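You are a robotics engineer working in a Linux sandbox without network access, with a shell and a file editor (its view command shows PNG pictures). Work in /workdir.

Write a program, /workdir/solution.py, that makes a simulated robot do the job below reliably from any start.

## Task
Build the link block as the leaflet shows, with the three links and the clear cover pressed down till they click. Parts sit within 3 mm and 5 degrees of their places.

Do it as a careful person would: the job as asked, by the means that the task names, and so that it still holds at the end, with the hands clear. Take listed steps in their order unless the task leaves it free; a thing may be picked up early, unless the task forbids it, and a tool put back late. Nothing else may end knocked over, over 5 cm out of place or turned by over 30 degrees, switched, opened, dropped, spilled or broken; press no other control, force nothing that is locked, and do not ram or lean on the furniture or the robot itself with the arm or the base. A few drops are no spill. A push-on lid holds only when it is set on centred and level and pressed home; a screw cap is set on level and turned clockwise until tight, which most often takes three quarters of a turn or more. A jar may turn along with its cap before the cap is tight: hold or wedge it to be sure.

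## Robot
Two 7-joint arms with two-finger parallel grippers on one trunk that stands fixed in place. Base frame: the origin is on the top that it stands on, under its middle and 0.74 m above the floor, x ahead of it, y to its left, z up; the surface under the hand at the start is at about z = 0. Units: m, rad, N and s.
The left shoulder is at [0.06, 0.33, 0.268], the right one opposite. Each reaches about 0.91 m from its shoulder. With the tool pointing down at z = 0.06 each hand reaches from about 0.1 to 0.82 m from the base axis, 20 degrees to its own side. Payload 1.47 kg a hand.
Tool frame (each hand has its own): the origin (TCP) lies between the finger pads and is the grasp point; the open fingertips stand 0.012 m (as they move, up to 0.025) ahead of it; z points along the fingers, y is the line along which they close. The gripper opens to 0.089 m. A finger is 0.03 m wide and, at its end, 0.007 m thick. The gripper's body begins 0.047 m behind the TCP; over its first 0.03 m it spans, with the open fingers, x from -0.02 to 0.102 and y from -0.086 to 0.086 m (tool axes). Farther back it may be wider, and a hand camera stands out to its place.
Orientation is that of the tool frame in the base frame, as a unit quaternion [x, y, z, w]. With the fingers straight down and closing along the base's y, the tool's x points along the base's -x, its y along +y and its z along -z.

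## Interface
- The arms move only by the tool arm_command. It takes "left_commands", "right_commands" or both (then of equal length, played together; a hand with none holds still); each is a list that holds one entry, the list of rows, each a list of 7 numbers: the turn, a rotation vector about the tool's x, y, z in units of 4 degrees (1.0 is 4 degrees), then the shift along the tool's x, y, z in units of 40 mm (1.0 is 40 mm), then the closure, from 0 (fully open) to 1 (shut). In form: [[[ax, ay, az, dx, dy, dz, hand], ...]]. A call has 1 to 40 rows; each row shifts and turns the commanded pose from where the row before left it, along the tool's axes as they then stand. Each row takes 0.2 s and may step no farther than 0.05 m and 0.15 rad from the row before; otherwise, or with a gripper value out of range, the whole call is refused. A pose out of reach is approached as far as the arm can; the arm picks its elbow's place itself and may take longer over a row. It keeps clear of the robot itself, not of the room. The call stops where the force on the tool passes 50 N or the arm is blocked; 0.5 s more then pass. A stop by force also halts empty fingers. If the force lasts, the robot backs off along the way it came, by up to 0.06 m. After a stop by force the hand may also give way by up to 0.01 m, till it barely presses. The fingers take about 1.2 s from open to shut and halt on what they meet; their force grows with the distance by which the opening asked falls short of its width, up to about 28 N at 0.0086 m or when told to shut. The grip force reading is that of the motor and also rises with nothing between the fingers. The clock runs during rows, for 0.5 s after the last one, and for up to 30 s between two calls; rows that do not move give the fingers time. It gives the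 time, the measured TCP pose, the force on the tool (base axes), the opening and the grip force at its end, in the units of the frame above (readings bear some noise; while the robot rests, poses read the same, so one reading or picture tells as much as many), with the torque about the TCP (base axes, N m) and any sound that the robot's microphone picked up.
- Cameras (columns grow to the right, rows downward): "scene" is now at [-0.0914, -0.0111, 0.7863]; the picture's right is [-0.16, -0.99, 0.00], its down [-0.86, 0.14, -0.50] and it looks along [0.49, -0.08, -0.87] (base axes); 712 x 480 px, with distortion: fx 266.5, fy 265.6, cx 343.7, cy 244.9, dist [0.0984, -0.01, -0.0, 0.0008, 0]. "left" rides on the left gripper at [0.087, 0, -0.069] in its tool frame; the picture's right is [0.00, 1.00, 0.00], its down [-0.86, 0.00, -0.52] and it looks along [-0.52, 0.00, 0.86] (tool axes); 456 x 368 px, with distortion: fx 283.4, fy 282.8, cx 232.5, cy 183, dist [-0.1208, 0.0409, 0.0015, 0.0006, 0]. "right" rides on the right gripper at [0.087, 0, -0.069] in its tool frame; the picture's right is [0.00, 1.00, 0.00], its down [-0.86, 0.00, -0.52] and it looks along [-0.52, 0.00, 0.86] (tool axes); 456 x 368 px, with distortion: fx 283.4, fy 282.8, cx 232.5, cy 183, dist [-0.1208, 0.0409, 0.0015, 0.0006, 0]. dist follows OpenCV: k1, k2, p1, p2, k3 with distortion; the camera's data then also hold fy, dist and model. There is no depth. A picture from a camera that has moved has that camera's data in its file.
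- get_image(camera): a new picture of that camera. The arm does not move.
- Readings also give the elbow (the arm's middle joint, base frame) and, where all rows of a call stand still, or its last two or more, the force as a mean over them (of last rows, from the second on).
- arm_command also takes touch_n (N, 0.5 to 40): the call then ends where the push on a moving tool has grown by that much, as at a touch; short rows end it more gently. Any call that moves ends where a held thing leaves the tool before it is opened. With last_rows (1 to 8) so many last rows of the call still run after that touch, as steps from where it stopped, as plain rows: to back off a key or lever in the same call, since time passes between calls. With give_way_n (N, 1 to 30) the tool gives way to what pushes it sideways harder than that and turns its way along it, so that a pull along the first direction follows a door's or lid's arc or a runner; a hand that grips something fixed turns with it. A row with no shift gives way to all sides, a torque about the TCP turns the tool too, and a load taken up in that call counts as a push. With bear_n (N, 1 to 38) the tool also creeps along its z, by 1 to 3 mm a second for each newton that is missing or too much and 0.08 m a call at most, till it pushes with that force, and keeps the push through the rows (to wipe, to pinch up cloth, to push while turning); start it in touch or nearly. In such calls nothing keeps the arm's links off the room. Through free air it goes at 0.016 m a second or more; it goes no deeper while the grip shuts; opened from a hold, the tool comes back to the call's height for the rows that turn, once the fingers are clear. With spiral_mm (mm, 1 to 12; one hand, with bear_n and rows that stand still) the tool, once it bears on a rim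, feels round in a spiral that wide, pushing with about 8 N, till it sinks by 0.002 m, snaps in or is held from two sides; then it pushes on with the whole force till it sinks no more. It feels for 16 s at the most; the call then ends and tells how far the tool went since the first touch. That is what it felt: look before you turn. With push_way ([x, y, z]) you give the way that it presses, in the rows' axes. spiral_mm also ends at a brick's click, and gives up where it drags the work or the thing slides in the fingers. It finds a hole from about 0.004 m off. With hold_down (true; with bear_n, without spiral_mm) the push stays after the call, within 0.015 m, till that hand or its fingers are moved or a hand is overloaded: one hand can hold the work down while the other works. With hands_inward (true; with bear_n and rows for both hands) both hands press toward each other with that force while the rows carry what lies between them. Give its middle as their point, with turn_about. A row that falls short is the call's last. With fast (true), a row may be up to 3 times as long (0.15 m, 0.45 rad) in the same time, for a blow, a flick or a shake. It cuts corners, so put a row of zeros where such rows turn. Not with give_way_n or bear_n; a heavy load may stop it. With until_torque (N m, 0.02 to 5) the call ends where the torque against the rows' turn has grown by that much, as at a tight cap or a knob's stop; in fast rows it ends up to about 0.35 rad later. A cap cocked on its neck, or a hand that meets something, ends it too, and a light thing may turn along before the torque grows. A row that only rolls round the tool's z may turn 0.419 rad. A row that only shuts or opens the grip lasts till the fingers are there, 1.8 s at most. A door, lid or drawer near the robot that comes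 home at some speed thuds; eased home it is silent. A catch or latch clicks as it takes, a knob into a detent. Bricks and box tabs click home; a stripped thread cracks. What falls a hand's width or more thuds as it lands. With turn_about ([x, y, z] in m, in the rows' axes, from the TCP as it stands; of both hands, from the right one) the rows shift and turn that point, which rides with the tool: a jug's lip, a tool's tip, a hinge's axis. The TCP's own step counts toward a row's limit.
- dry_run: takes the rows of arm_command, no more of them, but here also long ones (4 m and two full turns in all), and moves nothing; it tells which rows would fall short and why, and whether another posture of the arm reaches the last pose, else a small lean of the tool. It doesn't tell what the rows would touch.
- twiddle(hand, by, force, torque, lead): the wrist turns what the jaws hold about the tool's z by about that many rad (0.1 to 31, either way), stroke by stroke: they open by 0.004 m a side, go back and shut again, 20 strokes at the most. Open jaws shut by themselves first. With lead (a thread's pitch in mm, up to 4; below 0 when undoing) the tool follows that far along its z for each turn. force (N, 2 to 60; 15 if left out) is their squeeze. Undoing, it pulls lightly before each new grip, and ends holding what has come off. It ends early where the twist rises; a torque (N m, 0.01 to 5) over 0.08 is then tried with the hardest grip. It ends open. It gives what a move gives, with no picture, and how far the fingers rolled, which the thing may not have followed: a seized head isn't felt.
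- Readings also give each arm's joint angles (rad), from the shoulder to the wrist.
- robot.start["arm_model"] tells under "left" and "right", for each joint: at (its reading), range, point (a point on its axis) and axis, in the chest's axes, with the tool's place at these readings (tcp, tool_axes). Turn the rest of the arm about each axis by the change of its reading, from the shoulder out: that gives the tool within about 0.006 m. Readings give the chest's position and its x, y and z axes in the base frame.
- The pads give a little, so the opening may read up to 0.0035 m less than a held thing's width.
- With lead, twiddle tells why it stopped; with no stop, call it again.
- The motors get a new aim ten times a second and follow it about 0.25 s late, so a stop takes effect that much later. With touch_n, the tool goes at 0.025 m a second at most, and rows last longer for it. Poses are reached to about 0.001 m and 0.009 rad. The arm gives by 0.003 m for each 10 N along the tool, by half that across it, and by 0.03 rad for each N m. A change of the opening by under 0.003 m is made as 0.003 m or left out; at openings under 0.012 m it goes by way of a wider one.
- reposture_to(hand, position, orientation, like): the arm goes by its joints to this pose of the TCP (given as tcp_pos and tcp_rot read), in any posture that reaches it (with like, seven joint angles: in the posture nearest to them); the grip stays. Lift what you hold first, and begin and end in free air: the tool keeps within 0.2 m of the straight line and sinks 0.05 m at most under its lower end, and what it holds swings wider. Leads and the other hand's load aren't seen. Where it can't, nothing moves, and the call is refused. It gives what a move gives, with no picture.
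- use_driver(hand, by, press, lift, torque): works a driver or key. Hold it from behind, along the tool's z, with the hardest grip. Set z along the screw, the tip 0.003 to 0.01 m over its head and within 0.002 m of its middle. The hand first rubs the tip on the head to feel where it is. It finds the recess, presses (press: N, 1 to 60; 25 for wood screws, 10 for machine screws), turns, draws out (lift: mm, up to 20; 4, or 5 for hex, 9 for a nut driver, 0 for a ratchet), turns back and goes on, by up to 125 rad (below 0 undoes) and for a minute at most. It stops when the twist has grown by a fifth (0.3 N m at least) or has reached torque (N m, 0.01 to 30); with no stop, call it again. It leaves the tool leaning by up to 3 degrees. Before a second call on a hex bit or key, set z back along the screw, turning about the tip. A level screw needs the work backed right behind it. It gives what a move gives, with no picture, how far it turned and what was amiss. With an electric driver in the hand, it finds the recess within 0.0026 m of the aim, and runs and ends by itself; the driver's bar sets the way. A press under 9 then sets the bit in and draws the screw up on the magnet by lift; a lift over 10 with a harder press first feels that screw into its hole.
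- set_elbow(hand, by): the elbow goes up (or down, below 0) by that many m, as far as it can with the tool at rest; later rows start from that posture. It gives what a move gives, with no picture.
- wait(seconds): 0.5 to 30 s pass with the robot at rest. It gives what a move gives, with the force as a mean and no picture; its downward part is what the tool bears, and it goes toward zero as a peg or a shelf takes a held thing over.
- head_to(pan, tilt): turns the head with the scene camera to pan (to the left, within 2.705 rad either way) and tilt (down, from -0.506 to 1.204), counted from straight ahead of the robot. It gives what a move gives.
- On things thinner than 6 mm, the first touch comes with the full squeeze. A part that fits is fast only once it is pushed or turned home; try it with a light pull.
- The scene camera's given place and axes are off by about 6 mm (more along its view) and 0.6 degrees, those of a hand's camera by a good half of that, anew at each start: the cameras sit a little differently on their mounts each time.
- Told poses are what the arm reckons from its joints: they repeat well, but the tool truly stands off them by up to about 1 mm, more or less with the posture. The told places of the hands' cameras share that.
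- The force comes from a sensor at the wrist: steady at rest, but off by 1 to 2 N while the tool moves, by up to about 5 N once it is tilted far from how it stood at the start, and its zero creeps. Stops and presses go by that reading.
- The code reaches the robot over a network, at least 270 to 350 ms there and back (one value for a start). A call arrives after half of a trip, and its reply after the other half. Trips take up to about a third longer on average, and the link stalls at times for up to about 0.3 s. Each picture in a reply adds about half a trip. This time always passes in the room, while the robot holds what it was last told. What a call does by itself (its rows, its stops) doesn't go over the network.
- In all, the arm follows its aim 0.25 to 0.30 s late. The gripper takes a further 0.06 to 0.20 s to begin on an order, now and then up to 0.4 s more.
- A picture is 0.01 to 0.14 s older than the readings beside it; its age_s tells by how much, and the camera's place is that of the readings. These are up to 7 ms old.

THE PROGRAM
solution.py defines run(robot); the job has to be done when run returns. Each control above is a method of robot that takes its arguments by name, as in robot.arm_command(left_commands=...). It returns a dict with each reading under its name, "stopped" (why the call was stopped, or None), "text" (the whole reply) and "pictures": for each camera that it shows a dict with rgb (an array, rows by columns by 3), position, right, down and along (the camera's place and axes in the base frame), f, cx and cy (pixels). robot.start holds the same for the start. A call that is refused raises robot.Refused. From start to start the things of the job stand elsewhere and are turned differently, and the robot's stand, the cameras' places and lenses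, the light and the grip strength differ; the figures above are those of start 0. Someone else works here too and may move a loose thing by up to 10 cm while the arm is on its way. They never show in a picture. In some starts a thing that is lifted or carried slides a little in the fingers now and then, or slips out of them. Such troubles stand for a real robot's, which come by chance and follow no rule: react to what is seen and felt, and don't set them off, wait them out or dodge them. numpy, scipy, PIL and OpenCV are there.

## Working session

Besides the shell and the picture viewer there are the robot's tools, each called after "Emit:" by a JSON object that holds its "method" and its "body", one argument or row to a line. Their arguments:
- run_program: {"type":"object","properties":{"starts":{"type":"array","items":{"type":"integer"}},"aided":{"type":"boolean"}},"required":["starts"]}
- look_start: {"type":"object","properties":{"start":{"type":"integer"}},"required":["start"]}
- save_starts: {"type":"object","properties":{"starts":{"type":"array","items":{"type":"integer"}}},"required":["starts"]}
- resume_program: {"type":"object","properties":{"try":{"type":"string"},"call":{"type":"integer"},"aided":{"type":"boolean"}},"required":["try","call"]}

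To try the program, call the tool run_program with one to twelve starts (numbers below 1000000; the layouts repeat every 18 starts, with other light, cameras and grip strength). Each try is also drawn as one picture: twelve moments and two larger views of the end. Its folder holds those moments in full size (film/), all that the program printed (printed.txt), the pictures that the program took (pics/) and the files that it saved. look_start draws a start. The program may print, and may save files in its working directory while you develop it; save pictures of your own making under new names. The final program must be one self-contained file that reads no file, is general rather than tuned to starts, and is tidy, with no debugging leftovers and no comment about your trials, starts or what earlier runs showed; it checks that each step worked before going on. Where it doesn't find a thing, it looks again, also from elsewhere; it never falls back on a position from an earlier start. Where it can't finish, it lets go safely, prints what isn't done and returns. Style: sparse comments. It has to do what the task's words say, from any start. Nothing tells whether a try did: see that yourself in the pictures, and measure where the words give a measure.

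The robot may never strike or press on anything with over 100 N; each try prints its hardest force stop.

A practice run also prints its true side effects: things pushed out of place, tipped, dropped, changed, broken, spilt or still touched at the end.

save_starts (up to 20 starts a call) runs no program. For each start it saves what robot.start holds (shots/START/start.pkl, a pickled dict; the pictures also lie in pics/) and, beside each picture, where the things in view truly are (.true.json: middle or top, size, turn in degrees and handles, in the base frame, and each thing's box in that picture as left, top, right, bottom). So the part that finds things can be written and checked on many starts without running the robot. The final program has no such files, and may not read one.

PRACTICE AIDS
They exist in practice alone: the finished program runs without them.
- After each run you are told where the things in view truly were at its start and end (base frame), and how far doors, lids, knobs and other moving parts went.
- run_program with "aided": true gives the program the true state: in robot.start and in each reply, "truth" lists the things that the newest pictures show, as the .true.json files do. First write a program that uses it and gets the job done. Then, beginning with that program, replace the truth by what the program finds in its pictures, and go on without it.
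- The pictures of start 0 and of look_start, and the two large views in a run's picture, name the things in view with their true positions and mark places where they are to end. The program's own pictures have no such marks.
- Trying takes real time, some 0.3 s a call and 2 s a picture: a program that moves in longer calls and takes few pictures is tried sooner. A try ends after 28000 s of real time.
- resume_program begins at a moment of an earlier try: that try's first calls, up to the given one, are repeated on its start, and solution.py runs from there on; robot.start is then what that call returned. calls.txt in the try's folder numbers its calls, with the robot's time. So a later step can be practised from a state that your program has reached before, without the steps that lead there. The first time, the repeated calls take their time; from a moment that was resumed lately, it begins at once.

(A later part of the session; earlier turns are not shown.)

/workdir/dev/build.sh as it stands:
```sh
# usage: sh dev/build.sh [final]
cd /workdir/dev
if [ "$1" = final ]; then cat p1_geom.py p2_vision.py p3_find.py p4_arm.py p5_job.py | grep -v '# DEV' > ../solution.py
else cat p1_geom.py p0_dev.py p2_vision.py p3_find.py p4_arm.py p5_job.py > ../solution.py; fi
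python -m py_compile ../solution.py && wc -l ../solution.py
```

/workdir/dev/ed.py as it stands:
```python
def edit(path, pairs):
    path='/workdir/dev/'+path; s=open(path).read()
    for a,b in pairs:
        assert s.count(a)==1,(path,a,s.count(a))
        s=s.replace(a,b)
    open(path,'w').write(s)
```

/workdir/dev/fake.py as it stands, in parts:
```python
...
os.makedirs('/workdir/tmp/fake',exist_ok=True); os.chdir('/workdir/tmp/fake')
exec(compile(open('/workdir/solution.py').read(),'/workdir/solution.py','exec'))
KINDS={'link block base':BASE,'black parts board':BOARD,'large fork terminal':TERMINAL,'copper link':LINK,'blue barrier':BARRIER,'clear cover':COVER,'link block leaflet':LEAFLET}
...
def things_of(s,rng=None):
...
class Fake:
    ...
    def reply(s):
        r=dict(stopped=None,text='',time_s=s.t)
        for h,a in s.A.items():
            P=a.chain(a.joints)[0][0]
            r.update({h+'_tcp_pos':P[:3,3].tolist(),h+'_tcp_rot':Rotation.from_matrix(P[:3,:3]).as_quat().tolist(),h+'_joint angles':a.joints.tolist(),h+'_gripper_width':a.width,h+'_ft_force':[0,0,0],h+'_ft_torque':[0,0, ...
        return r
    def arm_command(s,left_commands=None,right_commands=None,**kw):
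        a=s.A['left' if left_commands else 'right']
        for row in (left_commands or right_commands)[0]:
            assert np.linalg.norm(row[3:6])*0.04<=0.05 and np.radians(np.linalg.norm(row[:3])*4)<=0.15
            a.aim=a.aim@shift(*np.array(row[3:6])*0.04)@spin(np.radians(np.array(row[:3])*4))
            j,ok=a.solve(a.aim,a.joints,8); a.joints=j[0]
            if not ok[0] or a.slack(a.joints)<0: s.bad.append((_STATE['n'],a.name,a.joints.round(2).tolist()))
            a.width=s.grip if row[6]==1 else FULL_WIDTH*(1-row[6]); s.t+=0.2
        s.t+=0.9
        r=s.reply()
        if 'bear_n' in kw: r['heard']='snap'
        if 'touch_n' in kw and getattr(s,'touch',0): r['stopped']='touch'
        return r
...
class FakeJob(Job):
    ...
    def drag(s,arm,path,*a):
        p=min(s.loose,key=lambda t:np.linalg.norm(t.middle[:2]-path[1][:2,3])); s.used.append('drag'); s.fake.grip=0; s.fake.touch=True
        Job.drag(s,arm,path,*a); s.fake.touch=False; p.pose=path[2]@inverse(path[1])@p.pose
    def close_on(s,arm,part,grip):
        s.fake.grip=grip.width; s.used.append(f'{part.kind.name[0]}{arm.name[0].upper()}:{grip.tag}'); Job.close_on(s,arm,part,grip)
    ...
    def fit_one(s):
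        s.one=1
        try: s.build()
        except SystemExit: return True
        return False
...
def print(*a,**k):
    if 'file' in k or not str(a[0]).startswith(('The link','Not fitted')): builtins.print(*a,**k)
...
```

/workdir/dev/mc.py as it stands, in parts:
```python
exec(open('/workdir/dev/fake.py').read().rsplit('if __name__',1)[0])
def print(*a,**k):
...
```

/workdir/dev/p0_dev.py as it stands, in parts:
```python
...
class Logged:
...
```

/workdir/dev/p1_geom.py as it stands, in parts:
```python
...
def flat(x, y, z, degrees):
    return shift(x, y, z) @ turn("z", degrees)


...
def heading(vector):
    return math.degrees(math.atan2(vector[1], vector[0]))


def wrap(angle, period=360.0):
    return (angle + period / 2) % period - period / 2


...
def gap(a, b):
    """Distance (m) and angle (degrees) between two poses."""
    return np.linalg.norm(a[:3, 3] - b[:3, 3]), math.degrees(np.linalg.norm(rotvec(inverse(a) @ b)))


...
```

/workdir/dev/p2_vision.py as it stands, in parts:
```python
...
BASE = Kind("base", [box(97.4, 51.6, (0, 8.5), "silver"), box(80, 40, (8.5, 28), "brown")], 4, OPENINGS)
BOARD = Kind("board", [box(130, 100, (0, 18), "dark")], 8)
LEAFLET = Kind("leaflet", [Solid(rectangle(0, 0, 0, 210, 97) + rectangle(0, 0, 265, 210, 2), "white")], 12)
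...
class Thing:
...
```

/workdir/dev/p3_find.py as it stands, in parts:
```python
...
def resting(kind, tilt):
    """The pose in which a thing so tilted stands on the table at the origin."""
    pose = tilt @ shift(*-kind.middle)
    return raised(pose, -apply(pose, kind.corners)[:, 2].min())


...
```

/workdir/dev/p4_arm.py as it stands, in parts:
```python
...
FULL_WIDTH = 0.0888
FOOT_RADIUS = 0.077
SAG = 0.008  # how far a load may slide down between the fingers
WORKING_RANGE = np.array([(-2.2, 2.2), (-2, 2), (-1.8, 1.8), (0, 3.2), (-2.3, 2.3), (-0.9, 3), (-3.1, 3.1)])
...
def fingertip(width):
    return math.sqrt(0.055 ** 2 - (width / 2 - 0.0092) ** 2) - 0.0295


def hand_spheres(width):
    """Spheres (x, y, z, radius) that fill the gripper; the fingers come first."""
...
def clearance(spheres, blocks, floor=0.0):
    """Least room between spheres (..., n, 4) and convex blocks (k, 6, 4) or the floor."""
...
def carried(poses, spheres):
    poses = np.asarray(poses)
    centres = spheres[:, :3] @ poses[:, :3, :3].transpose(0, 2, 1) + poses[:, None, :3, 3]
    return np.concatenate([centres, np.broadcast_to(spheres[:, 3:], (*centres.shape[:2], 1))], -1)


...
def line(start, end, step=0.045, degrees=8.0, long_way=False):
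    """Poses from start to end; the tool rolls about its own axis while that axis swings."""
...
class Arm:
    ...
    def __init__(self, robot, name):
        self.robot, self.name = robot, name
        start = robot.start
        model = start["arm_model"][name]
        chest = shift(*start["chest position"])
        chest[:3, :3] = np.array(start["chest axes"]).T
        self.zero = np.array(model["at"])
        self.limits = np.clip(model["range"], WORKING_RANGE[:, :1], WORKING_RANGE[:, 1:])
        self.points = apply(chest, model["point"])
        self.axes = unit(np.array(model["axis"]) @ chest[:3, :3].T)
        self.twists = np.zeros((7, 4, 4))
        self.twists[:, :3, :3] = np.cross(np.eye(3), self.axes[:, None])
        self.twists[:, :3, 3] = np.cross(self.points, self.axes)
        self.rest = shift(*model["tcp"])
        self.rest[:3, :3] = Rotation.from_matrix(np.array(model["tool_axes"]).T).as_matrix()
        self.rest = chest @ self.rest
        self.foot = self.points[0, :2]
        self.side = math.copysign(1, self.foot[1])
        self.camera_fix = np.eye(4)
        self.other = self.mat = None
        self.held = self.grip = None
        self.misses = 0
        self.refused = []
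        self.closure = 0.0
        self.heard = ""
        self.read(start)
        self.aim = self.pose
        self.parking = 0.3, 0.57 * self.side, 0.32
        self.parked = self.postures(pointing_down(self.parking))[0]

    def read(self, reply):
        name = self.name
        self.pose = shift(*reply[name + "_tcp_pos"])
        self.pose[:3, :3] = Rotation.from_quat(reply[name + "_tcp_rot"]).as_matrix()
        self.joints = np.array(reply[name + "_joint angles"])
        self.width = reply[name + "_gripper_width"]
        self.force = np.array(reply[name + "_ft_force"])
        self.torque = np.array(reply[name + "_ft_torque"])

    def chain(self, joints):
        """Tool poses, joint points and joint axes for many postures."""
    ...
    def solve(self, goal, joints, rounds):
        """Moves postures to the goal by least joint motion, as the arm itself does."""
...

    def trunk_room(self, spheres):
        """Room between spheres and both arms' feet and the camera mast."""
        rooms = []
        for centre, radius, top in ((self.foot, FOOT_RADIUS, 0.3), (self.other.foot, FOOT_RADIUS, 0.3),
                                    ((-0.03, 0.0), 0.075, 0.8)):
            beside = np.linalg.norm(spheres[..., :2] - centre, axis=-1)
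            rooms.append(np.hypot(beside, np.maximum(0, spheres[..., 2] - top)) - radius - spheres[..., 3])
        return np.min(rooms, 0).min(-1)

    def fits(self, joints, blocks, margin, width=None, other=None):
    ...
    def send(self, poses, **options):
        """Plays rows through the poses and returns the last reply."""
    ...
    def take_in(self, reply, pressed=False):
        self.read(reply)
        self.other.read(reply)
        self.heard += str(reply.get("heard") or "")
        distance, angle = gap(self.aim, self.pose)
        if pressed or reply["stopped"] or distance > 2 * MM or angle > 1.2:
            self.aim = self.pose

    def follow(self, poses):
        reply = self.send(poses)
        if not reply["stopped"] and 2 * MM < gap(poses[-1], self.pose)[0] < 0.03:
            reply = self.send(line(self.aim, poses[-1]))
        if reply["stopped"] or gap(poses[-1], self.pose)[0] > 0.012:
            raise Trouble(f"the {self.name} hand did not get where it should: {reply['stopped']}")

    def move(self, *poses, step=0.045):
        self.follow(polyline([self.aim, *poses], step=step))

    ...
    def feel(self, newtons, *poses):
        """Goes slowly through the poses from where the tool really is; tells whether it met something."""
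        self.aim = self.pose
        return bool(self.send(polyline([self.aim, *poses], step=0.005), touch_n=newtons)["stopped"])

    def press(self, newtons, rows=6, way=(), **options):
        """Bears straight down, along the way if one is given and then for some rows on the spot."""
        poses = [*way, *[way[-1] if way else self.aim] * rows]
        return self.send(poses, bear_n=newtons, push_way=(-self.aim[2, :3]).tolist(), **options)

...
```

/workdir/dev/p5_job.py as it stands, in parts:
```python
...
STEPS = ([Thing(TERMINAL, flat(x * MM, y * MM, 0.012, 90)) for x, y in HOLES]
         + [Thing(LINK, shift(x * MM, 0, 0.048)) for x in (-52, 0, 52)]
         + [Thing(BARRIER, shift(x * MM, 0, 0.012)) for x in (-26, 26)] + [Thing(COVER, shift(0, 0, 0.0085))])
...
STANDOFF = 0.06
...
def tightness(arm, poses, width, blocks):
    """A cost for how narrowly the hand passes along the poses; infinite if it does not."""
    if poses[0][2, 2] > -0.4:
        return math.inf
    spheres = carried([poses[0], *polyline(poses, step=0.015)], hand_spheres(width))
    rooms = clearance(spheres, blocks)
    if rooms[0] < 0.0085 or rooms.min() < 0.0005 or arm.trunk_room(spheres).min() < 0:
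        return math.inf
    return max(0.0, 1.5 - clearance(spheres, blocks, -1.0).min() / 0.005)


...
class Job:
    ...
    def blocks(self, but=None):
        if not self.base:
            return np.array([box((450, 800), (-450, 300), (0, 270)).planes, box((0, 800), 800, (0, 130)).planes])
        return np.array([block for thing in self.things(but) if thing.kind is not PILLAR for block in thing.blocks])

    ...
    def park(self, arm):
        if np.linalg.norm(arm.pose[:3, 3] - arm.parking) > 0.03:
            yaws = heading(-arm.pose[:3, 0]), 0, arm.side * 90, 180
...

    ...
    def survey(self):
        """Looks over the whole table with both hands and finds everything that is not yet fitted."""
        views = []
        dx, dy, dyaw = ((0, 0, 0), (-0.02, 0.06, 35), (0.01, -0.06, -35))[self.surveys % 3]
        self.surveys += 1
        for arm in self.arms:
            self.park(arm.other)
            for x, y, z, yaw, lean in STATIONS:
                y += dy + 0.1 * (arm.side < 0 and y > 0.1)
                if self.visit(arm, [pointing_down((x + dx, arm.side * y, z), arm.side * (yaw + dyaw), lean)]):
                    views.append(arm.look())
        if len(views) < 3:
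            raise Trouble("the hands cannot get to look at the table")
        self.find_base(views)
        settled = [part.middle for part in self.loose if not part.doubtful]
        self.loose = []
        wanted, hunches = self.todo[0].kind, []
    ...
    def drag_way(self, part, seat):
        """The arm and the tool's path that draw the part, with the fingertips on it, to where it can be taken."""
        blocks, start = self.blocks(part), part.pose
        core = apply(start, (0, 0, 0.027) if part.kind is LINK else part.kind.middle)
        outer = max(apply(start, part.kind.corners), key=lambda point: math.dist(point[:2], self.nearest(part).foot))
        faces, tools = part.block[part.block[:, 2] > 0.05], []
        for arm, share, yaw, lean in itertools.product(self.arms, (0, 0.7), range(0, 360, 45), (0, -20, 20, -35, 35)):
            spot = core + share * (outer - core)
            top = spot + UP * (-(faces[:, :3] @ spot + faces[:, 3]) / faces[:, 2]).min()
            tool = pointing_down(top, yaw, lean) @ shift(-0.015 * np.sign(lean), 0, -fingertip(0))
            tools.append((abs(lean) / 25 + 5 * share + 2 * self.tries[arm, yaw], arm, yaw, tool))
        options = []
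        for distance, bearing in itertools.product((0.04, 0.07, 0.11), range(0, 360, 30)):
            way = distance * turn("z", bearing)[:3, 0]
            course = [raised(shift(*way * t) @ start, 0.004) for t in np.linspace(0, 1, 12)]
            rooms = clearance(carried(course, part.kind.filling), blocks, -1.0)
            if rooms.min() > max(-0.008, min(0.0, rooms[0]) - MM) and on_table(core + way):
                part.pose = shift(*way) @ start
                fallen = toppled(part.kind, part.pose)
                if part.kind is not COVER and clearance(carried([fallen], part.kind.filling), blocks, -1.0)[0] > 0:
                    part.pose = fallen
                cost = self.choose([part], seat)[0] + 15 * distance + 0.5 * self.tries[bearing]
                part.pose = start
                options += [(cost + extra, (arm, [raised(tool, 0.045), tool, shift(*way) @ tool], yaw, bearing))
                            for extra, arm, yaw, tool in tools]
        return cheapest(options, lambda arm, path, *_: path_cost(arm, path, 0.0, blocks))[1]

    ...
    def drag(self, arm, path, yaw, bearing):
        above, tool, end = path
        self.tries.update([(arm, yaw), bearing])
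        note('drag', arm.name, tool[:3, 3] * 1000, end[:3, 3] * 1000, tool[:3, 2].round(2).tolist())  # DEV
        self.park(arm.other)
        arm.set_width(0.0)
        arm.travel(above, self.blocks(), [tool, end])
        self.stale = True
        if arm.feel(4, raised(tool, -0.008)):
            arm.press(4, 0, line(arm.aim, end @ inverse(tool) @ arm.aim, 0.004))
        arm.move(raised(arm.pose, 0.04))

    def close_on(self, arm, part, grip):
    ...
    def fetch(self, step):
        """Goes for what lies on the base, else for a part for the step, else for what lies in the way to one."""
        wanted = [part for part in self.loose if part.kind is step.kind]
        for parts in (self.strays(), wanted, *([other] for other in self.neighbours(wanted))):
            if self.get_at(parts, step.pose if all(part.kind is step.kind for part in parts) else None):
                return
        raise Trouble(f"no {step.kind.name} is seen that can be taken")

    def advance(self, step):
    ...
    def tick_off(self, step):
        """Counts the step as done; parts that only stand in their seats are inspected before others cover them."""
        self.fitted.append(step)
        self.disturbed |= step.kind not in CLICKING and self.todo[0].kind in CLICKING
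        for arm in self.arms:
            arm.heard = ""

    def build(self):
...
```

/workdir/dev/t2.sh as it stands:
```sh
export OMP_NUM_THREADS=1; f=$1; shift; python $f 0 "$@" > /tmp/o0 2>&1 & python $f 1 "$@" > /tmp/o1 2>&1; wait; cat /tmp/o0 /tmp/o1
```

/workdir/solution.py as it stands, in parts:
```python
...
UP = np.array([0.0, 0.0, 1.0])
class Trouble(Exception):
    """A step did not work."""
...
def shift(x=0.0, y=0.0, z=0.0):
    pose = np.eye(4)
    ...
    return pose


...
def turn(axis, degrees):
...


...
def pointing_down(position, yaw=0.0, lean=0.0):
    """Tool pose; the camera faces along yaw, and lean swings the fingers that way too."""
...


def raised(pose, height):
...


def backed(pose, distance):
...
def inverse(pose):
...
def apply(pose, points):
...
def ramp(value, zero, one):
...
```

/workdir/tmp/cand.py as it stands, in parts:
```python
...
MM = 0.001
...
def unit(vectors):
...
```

```bash
cd /workdir/dev; python - <<'EOF'
from ed import edit
edit('p4_arm.py', [
("""        self.misses = 0
        self.refused = []
""", """        self.misses = 0
        self.refused = []
        self.berth = 0.0
"""),
("""        self.torque = np.array(reply[name + "_ft_torque"])
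""", """        self.torque = np.array(reply[name + "_ft_torque"])  # DEV
"""),
('''    def trunk_room(self, spheres):
        """Room between spheres and both arms' feet and the camera mast."""
        rooms = []
''', '''    def trunk_room(self, spheres, berth=0.0):
        """Room between spheres and both arms' feet and the camera mast; a berth widens the feet above their flange."""
        rooms = []
'''),
("""        return np.min(rooms, 0).min(-1)
""", """        return (np.min(rooms, 0) - berth * ramp(abs(spheres[..., 2] - 0.07), 0.05, 0.04)).min(-1)
"""),
("""        self.heard += str(reply.get("heard") or "")
""", """        self.heard += str(reply.get("heard") or "")
        if "meet the robot's body" in reply["text"]:
            self.berth = 0.01
"""),
])
edit('p5_job.py', [
("arm.trunk_room(spheres).min() < 0:", "arm.trunk_room(spheres, arm.berth).min() < 0:"),
("""        for arm, share, yaw, lean in itertools.product(self.arms, (0, 0.7), range(0, 360, 45), (0, -20, 20, -35, 35)):
            spot = core + share * (outer - core)
            top = spot + UP * (-(faces[:, :3] @ spot + faces[:, 3]) / faces[:, 2]).min()
            tool = pointing_down(top, yaw, lean) @ shift(-0.015 * np.sign(lean), 0, -fingertip(0))
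            tools.append((abs(lean) / 25 + 5 * share + 2 * self.tries[arm, yaw], arm, yaw, tool))
""", """        leans = (0, 0), (-20, 0), (20, 0), (-35, 0), (35, 0), (0, -30), (0, 30), (0, -42), (0, 42)
        for arm, share, yaw, (lean, heel) in itertools.product(self.arms, (0, 0.7), range(0, 360, 45), leans):
            spot = core + share * (outer - core)
            top = spot + UP * (-(faces[:, :3] @ spot + faces[:, 3]) / faces[:, 2]).min()
            lowest = 0.015 * np.sign(lean), 0.007 * np.sign(heel), fingertip(0)
            tool = pointing_down(top, yaw, lean) @ turn("x", heel) @ inverse(shift(*lowest))
            tools.append((abs(lean + heel) / 25 + 5 * share + 2 * self.tries[arm, yaw], arm, yaw, tool))
"""),
("""(arm, [raised(tool, 0.045), tool, shift(*way) @ tool], yaw, bearing))""",
 """(arm, [backed(tool, STANDOFF), tool, shift(*way) @ tool], yaw, bearing))"""),
("""        if arm.feel(4, raised(tool, -0.008)):
            arm.press(4, 0, line(arm.aim, end @ inverse(tool) @ arm.aim, 0.004))
        arm.move(raised(arm.pose, 0.04))
""", """        if arm.feel(4, raised(tool, 0.003), raised(tool, -0.008)):
            arm.press(4, 0, line(arm.aim, end @ inverse(tool) @ arm.aim, 0.004))
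        arm.move(backed(raised(arm.pose, 0.005), 0.04))
"""),
("""        raise Trouble(f"no {step.kind.name} is seen that can be taken")
""", """        for arm in self.arms:
            arm.berth = 0.0
        raise Trouble(f"no {step.kind.name} is seen that can be taken")
"""),
("""            arm.heard = ""
""", """            arm.heard, arm.berth = "", 0.0
"""),
])
EOF
cd ..; sh dev/build.sh; python - <<'EOF'
exec(compile(open('/workdir/solution.py').read(),'sol','exec'))
for lean,heel in ((0,30),(0,-30),(20,0),(-20,0)):
    lowest = 0.015 * np.sign(lean), 0.007 * np.sign(heel), fingertip(0)
    tool = pointing_down((0,0,0), 40, lean) @ turn("x", heel) @ inverse(shift(*lowest))
    print(lean,heel,[round(1000*apply(tool,(x,y,fingertip(0)))[2],1) for x in(-.015,.015) for y in(-.007,.007)])
EOF
```

```text
2074 ../solution.py
0 30 [np.float64(7.0), np.float64(0.0), np.float64(7.0), np.float64(-0.0)]
0 -30 [np.float64(0.0), np.float64(7.0), np.float64(-0.0), np.float64(7.0)]
20 0 [np.float64(10.3), np.float64(10.3), np.float64(0.0), np.float64(0.0)]
-20 0 [np.float64(0.0), np.float64(0.0), np.float64(10.3), np.float64(10.3)]
```

```bash
cd /workdir; python - <<'EOF'
s=open('dev/fake.py').read()
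s=s.replace("exec(compile(open('/workdir/solution.py').read(),'/workdir/solution.py','exec'))","SOL=os.environ.get('SOL','/workdir/solution.py'); exec(compile(open(SOL).read(),SOL,'exec'))")
s=s.replace("""        for row in (left_commands or right_commands)[0]:
""","""        s.short=0
        for row in (left_commands or right_commands)[0]:
""")
s=s.replace("""            j,ok=a.solve(a.aim,a.joints,8); a.joints=j[0]
""","""            h=carried([a.aim],hand_spheres(a.width))[0]; lim=0.075+0.01*ramp(h[:,2],0.022,0.032)*(h[:,2]<0.1)*(hand_spheres(a.width)[:,2]>-0.03)
            if ((np.linalg.norm(h[:,:2]-a.foot,axis=1)-h[:,3]<lim)&(h[:,2]<0.3)).any(): s.short=1
            if s.short:
                a.width=s.grip if row[6]==1 else FULL_WIDTH*(1-row[6]); continue
            j,ok=a.solve(a.aim,a.joints,8); a.joints=j[0]
""")
s=s.replace("""        if 'bear_n' in kw: r['heard']='snap'
""","""        if s.short:
            r['text']="would meet the robot's body"; P=a.chain(a.joints)[0][0]; s.shorts=getattr(s,'shorts',0)+1
            if gap(P,a.aim)[0]>0.006: s.grip=0
            a.aim=P; return r
        if 'bear_n' in kw: r['heard']='snap'; s.bore=1
""")
s=s.replace("""        Job.drag(s,arm,path,*a); s.fake.touch=False; p.pose=path[2]@inverse(path[1])@p.pose
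""","""        s.fake.bore=0
        try: Job.drag(s,arm,path,*a)
        finally: s.fake.touch=False
        if s.fake.bore: p.pose=path[2]@inverse(path[1])@p.pose
        else: s.used.append('short')
        if s.used.count('drag')>5: raise KeyboardInterrupt
""")
open('dev/fake.py','w').write(s)
EOF
cat > dev/mc3.py <<'EOF'
exec(open('/workdir/dev/mc.py').read().rsplit('if __name__',1)[0])
def scene(seed):
    rng=np.random.default_rng(seed); n=int(rng.choice([1,2,3,6,9,11,14,16])) if seed else 6; k=5 if seed%4<3 else 8; kind=STEPS[k].kind
    f=Fake(n); j=FakeJob(Logged(f)); j.fake=f; j.T=T=things_of(n); j.used=[]; j.stale=False
    j.base=[t for t in T if t.kind is BASE][0]; j.furniture=[t for t in T if t.kind in(BOARD,LEAFLET)]
    later={s.kind for s in STEPS[k+1:]}; j.loose=[t for t in T if t.kind in later]; j.fitted=STEPS[:k]
    for t in j.loose: t.doubtful=False
    foot=j.arms[0].foot
    while True:
        r=rng.uniform(0.07,0.125); c=foot+r*turn('z',rng.uniform(-70,70))[:2,0]; yaw=rng.uniform(0,360)
        if not seed: c=np.array([0.142,0.367]); yaw=160
        p=flat(c[0],c[1],0,yaw)@resting(kind,turn('y',90)); sp=carried([raised(p,0.0025)],kind.filling)
        if clearance(sp,j.blocks(),-1)[0]>0 and j.arms[0].trunk_room(sp)[0]>-0.016 or not seed: break
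    j.loose.append(Thing(kind,p,False))
    return j,f'{seed} L{n} {kind.name} at {(c*1000).round().tolist()} r {np.linalg.norm(c-foot)*1000:.0f} rel yaw {wrap(yaw-heading(c-foot)):.0f} foot {1000*j.arms[0].trunk_room(sp)[0]:.0f}'
for seed in list(eval(sys.argv[2]))[int(sys.argv[1])::2]:
    _NOTES=open(f'notes_mc{sys.argv[1]}.txt','w')
    j,d=scene(seed); t=time.time()
    for a in j.arms: a.move(raised(a.aim,0.05)); j.park(a)
    try: ok=j.fit_one()
    except KeyboardInterrupt: ok=False
    builtins.print('OK  ' if ok else 'FAIL',d,'cpu %.0f'%(time.time()-t),'shorts',getattr(j.fake,'shorts',0),' '.join(j.used)[:100],j.fake.bad[:1] or '',flush=True)
EOF
cat dev_bak040/p1_geom.py dev_bak040/p0_dev.py dev_bak040/p2_vision.py dev_bak040/p3_find.py dev_bak040/p4_arm.py dev_bak040/p5_job.py > tmp/dev040.py; nproc; timeout 560 sh dev/t2.sh dev/mc3.py "range(24)"
```

```text
2
OK   0 L6 terminal at [142.0, 367.0] r 90 rel yaw 136 foot -11 cpu 7 shorts 1 drag short drag tL:S14+/-30 tR:T16+ 
OK   2 L14 terminal at [147.0, 385.0] r 103 rel yaw 36 foot -1 cpu 7 shorts 1 drag short drag tL:S14+/30 tR:T16- 
OK   4 L11 terminal at [99.0, 420.0] r 98 rel yaw -38 foot -5 cpu 4 shorts 0 tL:S16-n[-6, 0, 31] tL:T16+ 
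OK   6 L6 terminal at [144.0, 302.0] r 89 rel yaw 153 foot -16 cpu 3 shorts 3 tL:S14-n[-6, 0, 19] !the left han - 
OK   8 L11 terminal at [116.0, 419.0] r 106 rel yaw -4 foot 2 cpu 3 shorts 0 tL:S16-n[-6, 0, 31] tL:T16+ 
OK   10 L14 terminal at [122.0, 254.0] r 98 rel yaw -61 foot 2 cpu 3 shorts 1 tL:S50-n[-5, -1, 25] !the left han - 
OK   12 L9 terminal at [149.0, 246.0] r 122 rel yaw 108 foot 30 cpu 1 shorts 0 tL:S14-/30 tR:T16+ 
OK   14 L2 terminal at [139.0, 373.0] r 90 rel yaw -79 foot 1 cpu 5 shorts 2 tL:S50+n[-8, -4, 25] !the fingers  drag tL:S14-/30 tR:T16+ 
OK   16 L9 terminal at [111.0, 252.0] r 94 rel yaw -178 foot -10 cpu 1 shorts 0 tL:S14+/-30 tR:T16+ 
OK   18 L16 terminal at [182.0, 349.0] r 123 rel yaw -137 foot 21 cpu 1 shorts 0 tL:S14+/-30 tR:T16+/-15 
OK   20 L16 terminal at [171.0, 387.0] r 124 rel yaw 134 foot 23 cpu 1 shorts 0 tL:S14+/-30 tR:T16+/-15 
OK   22 L14 terminal at [103.0, 262.0] r 81 rel yaw -67 foot -12 cpu 8 shorts 1 drag short drag tL:S14+/15 tR:T16+ 
OK   1 L6 terminal at [139.0, 237.0] r 122 rel yaw 31 foot 18 cpu 0 shorts 0 tL:S14-/-30 tR:T16-/-15 
OK   3 L14 link at [121.0, 386.0] r 83 rel yaw 167 foot -15 cpu 3 shorts 1 lL:S62+n[0, 0, 13] !the left han - 
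OK   5 L11 terminal at [130.0, 432.0] r 124 rel yaw -112 foot 30 cpu 1 shorts 0 tL:S14+/-30 tR:T16+ 
OK   7 L16 link at [153.0, 404.0] r 119 rel yaw 42 foot 7 cpu 1 shorts 0 lL:S44-/-30 lL:T14+ 
OK   9 L6 terminal at [143.0, 351.0] r 86 rel yaw -95 foot -2 cpu 3 shorts 1 tL:S50+n[-2, 1, 25] !the left han - 
OK   11 L2 link at [154.0, 354.0] r 97 rel yaw -4 foot 0 cpu 0 shorts 4 lL:S62-/-30 !the left han - 
OK   13 L16 terminal at [145.0, 411.0] r 117 rel yaw 51 foot 17 cpu 5 shorts 0 tL:S16-n[-6, 0, 31] tL:T16- 
OK   15 L16 link at [149.0, 321.0] r 89 rel yaw -3 foot -8 cpu 4 shorts 0 lR:S44+n[-13, 0, 16] lR:T14-/15 
OK   17 L11 terminal at [146.0, 421.0] r 125 rel yaw -33 foot 21 cpu 0 shorts 1 tL:S14-/-30 - 
OK   19 L9 link at [163.0, 267.0] r 121 rel yaw 53 foot 6 cpu 8 shorts 0 lR:S44+/15 lR:S62- lL:T14+/15 
OK   21 L3 terminal at [150.0, 381.0] r 103 rel yaw 3 foot -1 cpu 3 shorts 0 tL:S16-n[-6, 0, 31] tL:T16+ 
OK   23 L1 link at [125.0, 247.0] r 105 rel yaw 93 foot -5 cpu 4 shorts 3 lL:S36-n[-2, 12, 18] !the left han - 
```

```bash
cd /workdir/dev; python - <<'EOF'
from ed import edit
edit('p4_arm.py', [
("""        if "meet the robot's body" in reply["text"]:
            self.berth = 0.01
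""", """        self.crowded = "meet the robot's body" in reply["text"]
        self.berth = max(self.berth, BERTH * self.crowded)
"""),
("""        self.berth = 0.0
""", """        self.crowded, self.berth = False, 0.0
"""),
("""SAG = 0.008 """, """BERTH = 0.01  # further room for the foot once the arm has held back from it
SAG = 0.008 """),
("""        reply = self.send(poses)
        if not reply["stopped"] and 2 * MM < gap(poses[-1], self.pose)[0] < 0.03:
            reply = self.send(line(self.aim, poses[-1]))
        if reply["stopped"] or gap(poses[-1], self.pose)[0] > 0.012:
""", """        reply = self.send(poses)
        goal = shift(*BERTH * self.crowded * unit(poses[-1][:2, 3] - self.foot)) @ poses[-1]
        if not reply["stopped"] and 2 * MM < gap(goal, self.pose)[0] < (0.06 if self.crowded else 0.03):
            reply = self.send(line(self.aim, goal))
        if reply["stopped"] or gap(goal, self.pose)[0] > 0.012:
"""),
])
edit('fake.py', [("if gap(P,a.aim)[0]>0.006: s.grip=0", "if gap(P,a.aim)[0]>0.006 and kw.get('touch_n')==7: s.grip=0")])
edit('mc3.py', [("'OK  ' if ok else", "'OK  ' if ok and '-' not in j.used else")])
EOF
cd ..; sh dev/build.sh; timeout 560 sh dev/t2.sh dev/mc3.py "range(100)" > tmp/mc3_new.txt; grep -c OK tmp/mc3_new.txt; grep -vE "^OK.*\[\]$|shorts 0" tmp/mc3_new.txt | cut -c1-200; grep FAIL tmp/mc3_new.txt | cut -c1-200
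```

```text
2076 ../solution.py
93
OK   0 L6 terminal at [142.0, 367.0] r 90 rel yaw 136 foot -11 cpu 7 shorts 1 drag short drag tL:S14+/-30 tR:T16+ 
OK   2 L14 terminal at [147.0, 385.0] r 103 rel yaw 36 foot -1 cpu 7 shorts 1 drag short drag tL:S14+/30 tR:T16- 
OK   6 L6 terminal at [144.0, 302.0] r 89 rel yaw 153 foot -16 cpu 3 shorts 1 tL:S14-n[-6, 0, 19] tL:S14- tR:T16- 
OK   10 L14 terminal at [122.0, 254.0] r 98 rel yaw -61 foot 2 cpu 4 shorts 3 tL:S50-n[-5, -1, 25] !the left han tL:S14+ tR:T16+ 
OK   14 L2 terminal at [139.0, 373.0] r 90 rel yaw -79 foot 1 cpu 6 shorts 2 tL:S50+n[-8, -4, 25] !the fingers  drag tL:S14-/30 tR:T16+ 
OK   22 L14 terminal at [103.0, 262.0] r 81 rel yaw -67 foot -12 cpu 9 shorts 1 drag short drag tL:S14+/15 tR:T16+ 
OK   24 L6 terminal at [151.0, 347.0] r 92 rel yaw 172 foot -12 cpu 6 shorts 1 drag short drag tL:S14+/-30 tR:T16+ 
OK   30 L1 terminal at [111.0, 252.0] r 94 rel yaw -90 foot 7 cpu 5 shorts 3 tL:S50+n[-1, -9, 25] !the left han tL:S14+ tR:T16+/-15 
OK   36 L6 terminal at [112.0, 405.0] r 92 rel yaw 90 foot 5 cpu 4 shorts 2 tL:S50-n[-8, 4, 25] tL:S14+ tR:T16+ 
OK   38 L2 terminal at [112.0, 221.0] r 121 rel yaw 5 foot 17 cpu 0 shorts 1 tL:S14-/-30 tR:T16-/-15 
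OK   56 L3 terminal at [147.0, 349.0] r 90 rel yaw 82 foot 2 cpu 5 shorts 5 tL:S50-n[-8, 4, 25] !the fingers  tL:S50-n[-2, -1, 25] !the left han tL:S14+ tR:T16- 
FAIL 70 L11 terminal at [105.0, 401.0] r 84 rel yaw 93 foot -3 cpu 71 shorts 44 tL:S50+n[-8, 2, 25] !the left han 
FAIL 86 L16 terminal at [137.0, 352.0] r 80 rel yaw 118 foot -16 cpu 34 shorts 3 drag short !no terminal  drag short !no terminal  drag short !no terminal  
FAIL 96 L14 terminal at [169.0, 343.0] r 110 rel yaw 170 foot 6 cpu 5 shorts 57 tL:S16-n[-8, 0, 45] !the left han 
OK   98 L3 terminal at [150.0, 313.0] r 92 rel yaw -14 foot -13 cpu 4 shorts 2 tL:S16-n[-2, 0, 26] !the left han tL:T16- 
OK   3 L14 link at [121.0, 386.0] r 83 rel yaw 167 foot -15 cpu 4 shorts 2 lL:S62+n[0, 0, 13] !the left han lL:S62- lR:T14+/15 
OK   9 L6 terminal at [143.0, 351.0] r 86 rel yaw -95 foot -2 cpu 4 shorts 3 tL:S50+n[-2, 1, 25] !the left han tL:S14+ tR:T16+ 
OK   11 L2 link at [154.0, 354.0] r 97 rel yaw -4 foot 0 cpu 1 shorts 3 lL:S62-/-30 !the left han lL:S62- lR:T14+/-15 
OK   17 L11 terminal at [146.0, 421.0] r 125 rel yaw -33 foot 21 cpu 0 shorts 1 tL:S14-/-30 tR:T16-/-15 
OK   23 L1 link at [125.0, 247.0] r 105 rel yaw 93 foot -5 cpu 5 shorts 1 lL:S36-n[-2, 12, 18] lL:S62- lR:T14+/15 
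OK   27 L1 link at [112.0, 260.0] r 87 rel yaw 170 foot -11 cpu 1 shorts 3 lL:S62+/-30 !the left han lR:T14+ 
OK   29 L16 terminal at [158.0, 335.0] r 98 rel yaw 93 foot 11 cpu 6 shorts 2 tL:S50-n[-9, 14, 25] !the fingers  tL:S50-n[-8, 4, 25] tL:S14+ tR:T16+/-15 
OK   31 L9 link at [106.0, 233.0] r 107 rel yaw 83 foot -3 cpu 6 shorts 1 lL:S36-n[-2, 12, 18] lR:S62+ lL:T14+ 
OK   43 L9 link at [140.0, 266.0] r 102 rel yaw -51 foot -12 cpu 3 shorts 1 lL:S44-/-30 !the fingers  lR:S44-/-30 lR:T14+ 
OK   45 L16 terminal at [139.0, 390.0] r 99 rel yaw -105 foot 9 cpu 4 shorts 3 tL:S50-n[-3, -8, 25] !the left han tL:S14+ tR:T16+/-15 
OK   51 L6 link at [109.0, 224.0] r 117 rel yaw -24 foot 11 cpu 2 shorts 3 lL:S62-/-30 !the left han lL:S62- lR:T14-/15 
OK   55 L16 link at [139.0, 386.0] r 97 rel yaw -142 foot -14 cpu 4 shorts 2 lL:S36-n[-3, 9, 18] !the left han lL:S62- lR:T14-/-15 
OK   57 L1 terminal at [124.0, 401.0] r 96 rel yaw 75 foot 5 cpu 3 shorts 1 tL:S16+n[-4, 0, 41] tL:T16- 
OK   65 L2 terminal at [154.0, 300.0] r 99 rel yaw 100 foot 10 cpu 4 shorts 2 tL:S50-n[-1, 9, 25] !the left han tL:S14- tR:T16- 
OK   67 L14 link at [161.0, 313.0] r 103 rel yaw 121 foot -12 cpu 5 shorts 1 lL:S36+n[-8, 3, 18] lL:S62+ lR:T14+ 
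OK   83 L11 link at [120.0, 414.0] r 104 rel yaw 142 foot -7 cpu 5 shorts 2 lL:S36+n[-7, -2, 18] !the fingers  lL:S36+n[-4, -4, 18] lL:S62+ lR:T14- 
OK   87 L9 link at [139.0, 249.0] r 113 rel yaw -141 foot 2 cpu 1 shorts 1 lL:S62+/-30 lR:T14+ 
OK   95 L6 link at [145.0, 404.0] r 113 rel yaw 109 foot -1 cpu 3 shorts 1 lL:S36-n[-2, 12, 18] lL:S62+ lR:T14+ 
FAIL 46 L9 terminal at [123.0, 291.0] r 74 rel yaw -104 foot -15 cpu 15 shorts 0 !no terminal  !no terminal  !no terminal  
FAIL 54 L3 terminal at [99.0, 397.0] r 77 rel yaw -84 foot -11 cpu 11 shorts 0 !no terminal  !no terminal  !no terminal  
FAIL 70 L11 terminal at [105.0, 401.0] r 84 rel yaw 93 foot -3 cpu 71 shorts 44 tL:S50+n[-8, 2, 25] !the left han 
FAIL 86 L16 terminal at [137.0, 352.0] r 80 rel yaw 118 foot -16 cpu 34 shorts 3 drag short !no terminal  drag short !no terminal  drag short !no terminal  
FAIL 92 L6 terminal at [153.0, 321.0] r 93 rel yaw -109 foot 1 cpu 5 shorts 0 !no terminal  !no terminal  !no terminal  
FAIL 96 L14 terminal at [169.0, 343.0] r 110 rel yaw 170 foot 6 cpu 5 shorts 57 tL:S16-n[-8, 0, 45] !the left han 
FAIL 97 L2 terminal at [128.0, 304.0] r 73 rel yaw -92 foot -14 cpu 8 shorts 0 !no terminal  !no terminal  !no terminal  
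```

```bash
cd /workdir; ls; ls dev tmp | head -100; cat dev/build.sh; wc -l dev/p*.py
```

```text
__pycache__
dev
dev_bak014
dev_bak015
dev_bak017
dev_bak019
dev_bak021
dev_bak025
dev_bak026
dev_bak029
dev_bak031
dev_bak040
pics
runs
shots
solution.py
start0
tmp
dev:
__pycache__
build.sh
bv.py
cfg.py
collect.py
drops.pkl
drops.py
ed.py
exp2.py
exp3.py
exp4.py
exp5.py
exp6.py
fake.py
fake_l.py
fixL0.npy
fixR0.npy
fixes.pkl
kin0.py
lay.py
layouts.pkl
lib0.py
m1.py
m2.py
mc.py
mc2.py
mc3.py
meas.py
mont.py
off.py
offl.py
p0_dev.py
p1_geom.py
p2_vision.py
p3_find.py
p4_arm.py
p5_job.py
rp.py
t2.sh
t_a.py
t_b.py
t_bar.py
t_body.py
t_body2.py
t_c.py
t_col.py
t_cv.py
t_cv2.py
t_cv3.py
t_d.py
t_e.py
t_ex.py
t_f.py
t_find.py
t_g.py
t_h.py
t_i.py
t_j.py
t_k.py
t_mc.py
t_mc2.py
t_on.py
t_on2.py
t_slip.py
t_sv.py
vw.py
x.py

tmp:
b1.py
b2.py
b3.py
c1.py
c2.py
c3.py
c4.py
cand.py
casts.npy
col.pkl
covers0.pkl
covers1.pkl
dev040.py
fake
final.py
final_029.py
final_041.py
found0.pkl
found1.pkl
mc.txt
mc3_new.txt
start4002.pkl
v.png
w0.png
w1.png
# usage: sh dev/build.sh [final]
cd /workdir/dev
if [ "$1" = final ]; then cat p1_geom.py p2_vision.py p3_find.py p4_arm.py p5_job.py | grep -v '# DEV' > ../solution.py
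else cat p1_geom.py p0_dev.py p2_vision.py p3_find.py p4_arm.py p5_job.py > ../solution.py; fi
python -m py_compile ../solution.py && wc -l ../solution.py
    49 dev/p0_dev.py
   135 dev/p1_geom.py
   302 dev/p2_vision.py
   307 dev/p3_find.py
   394 dev/p4_arm.py
   889 dev/p5_job.py
  2076 total
```

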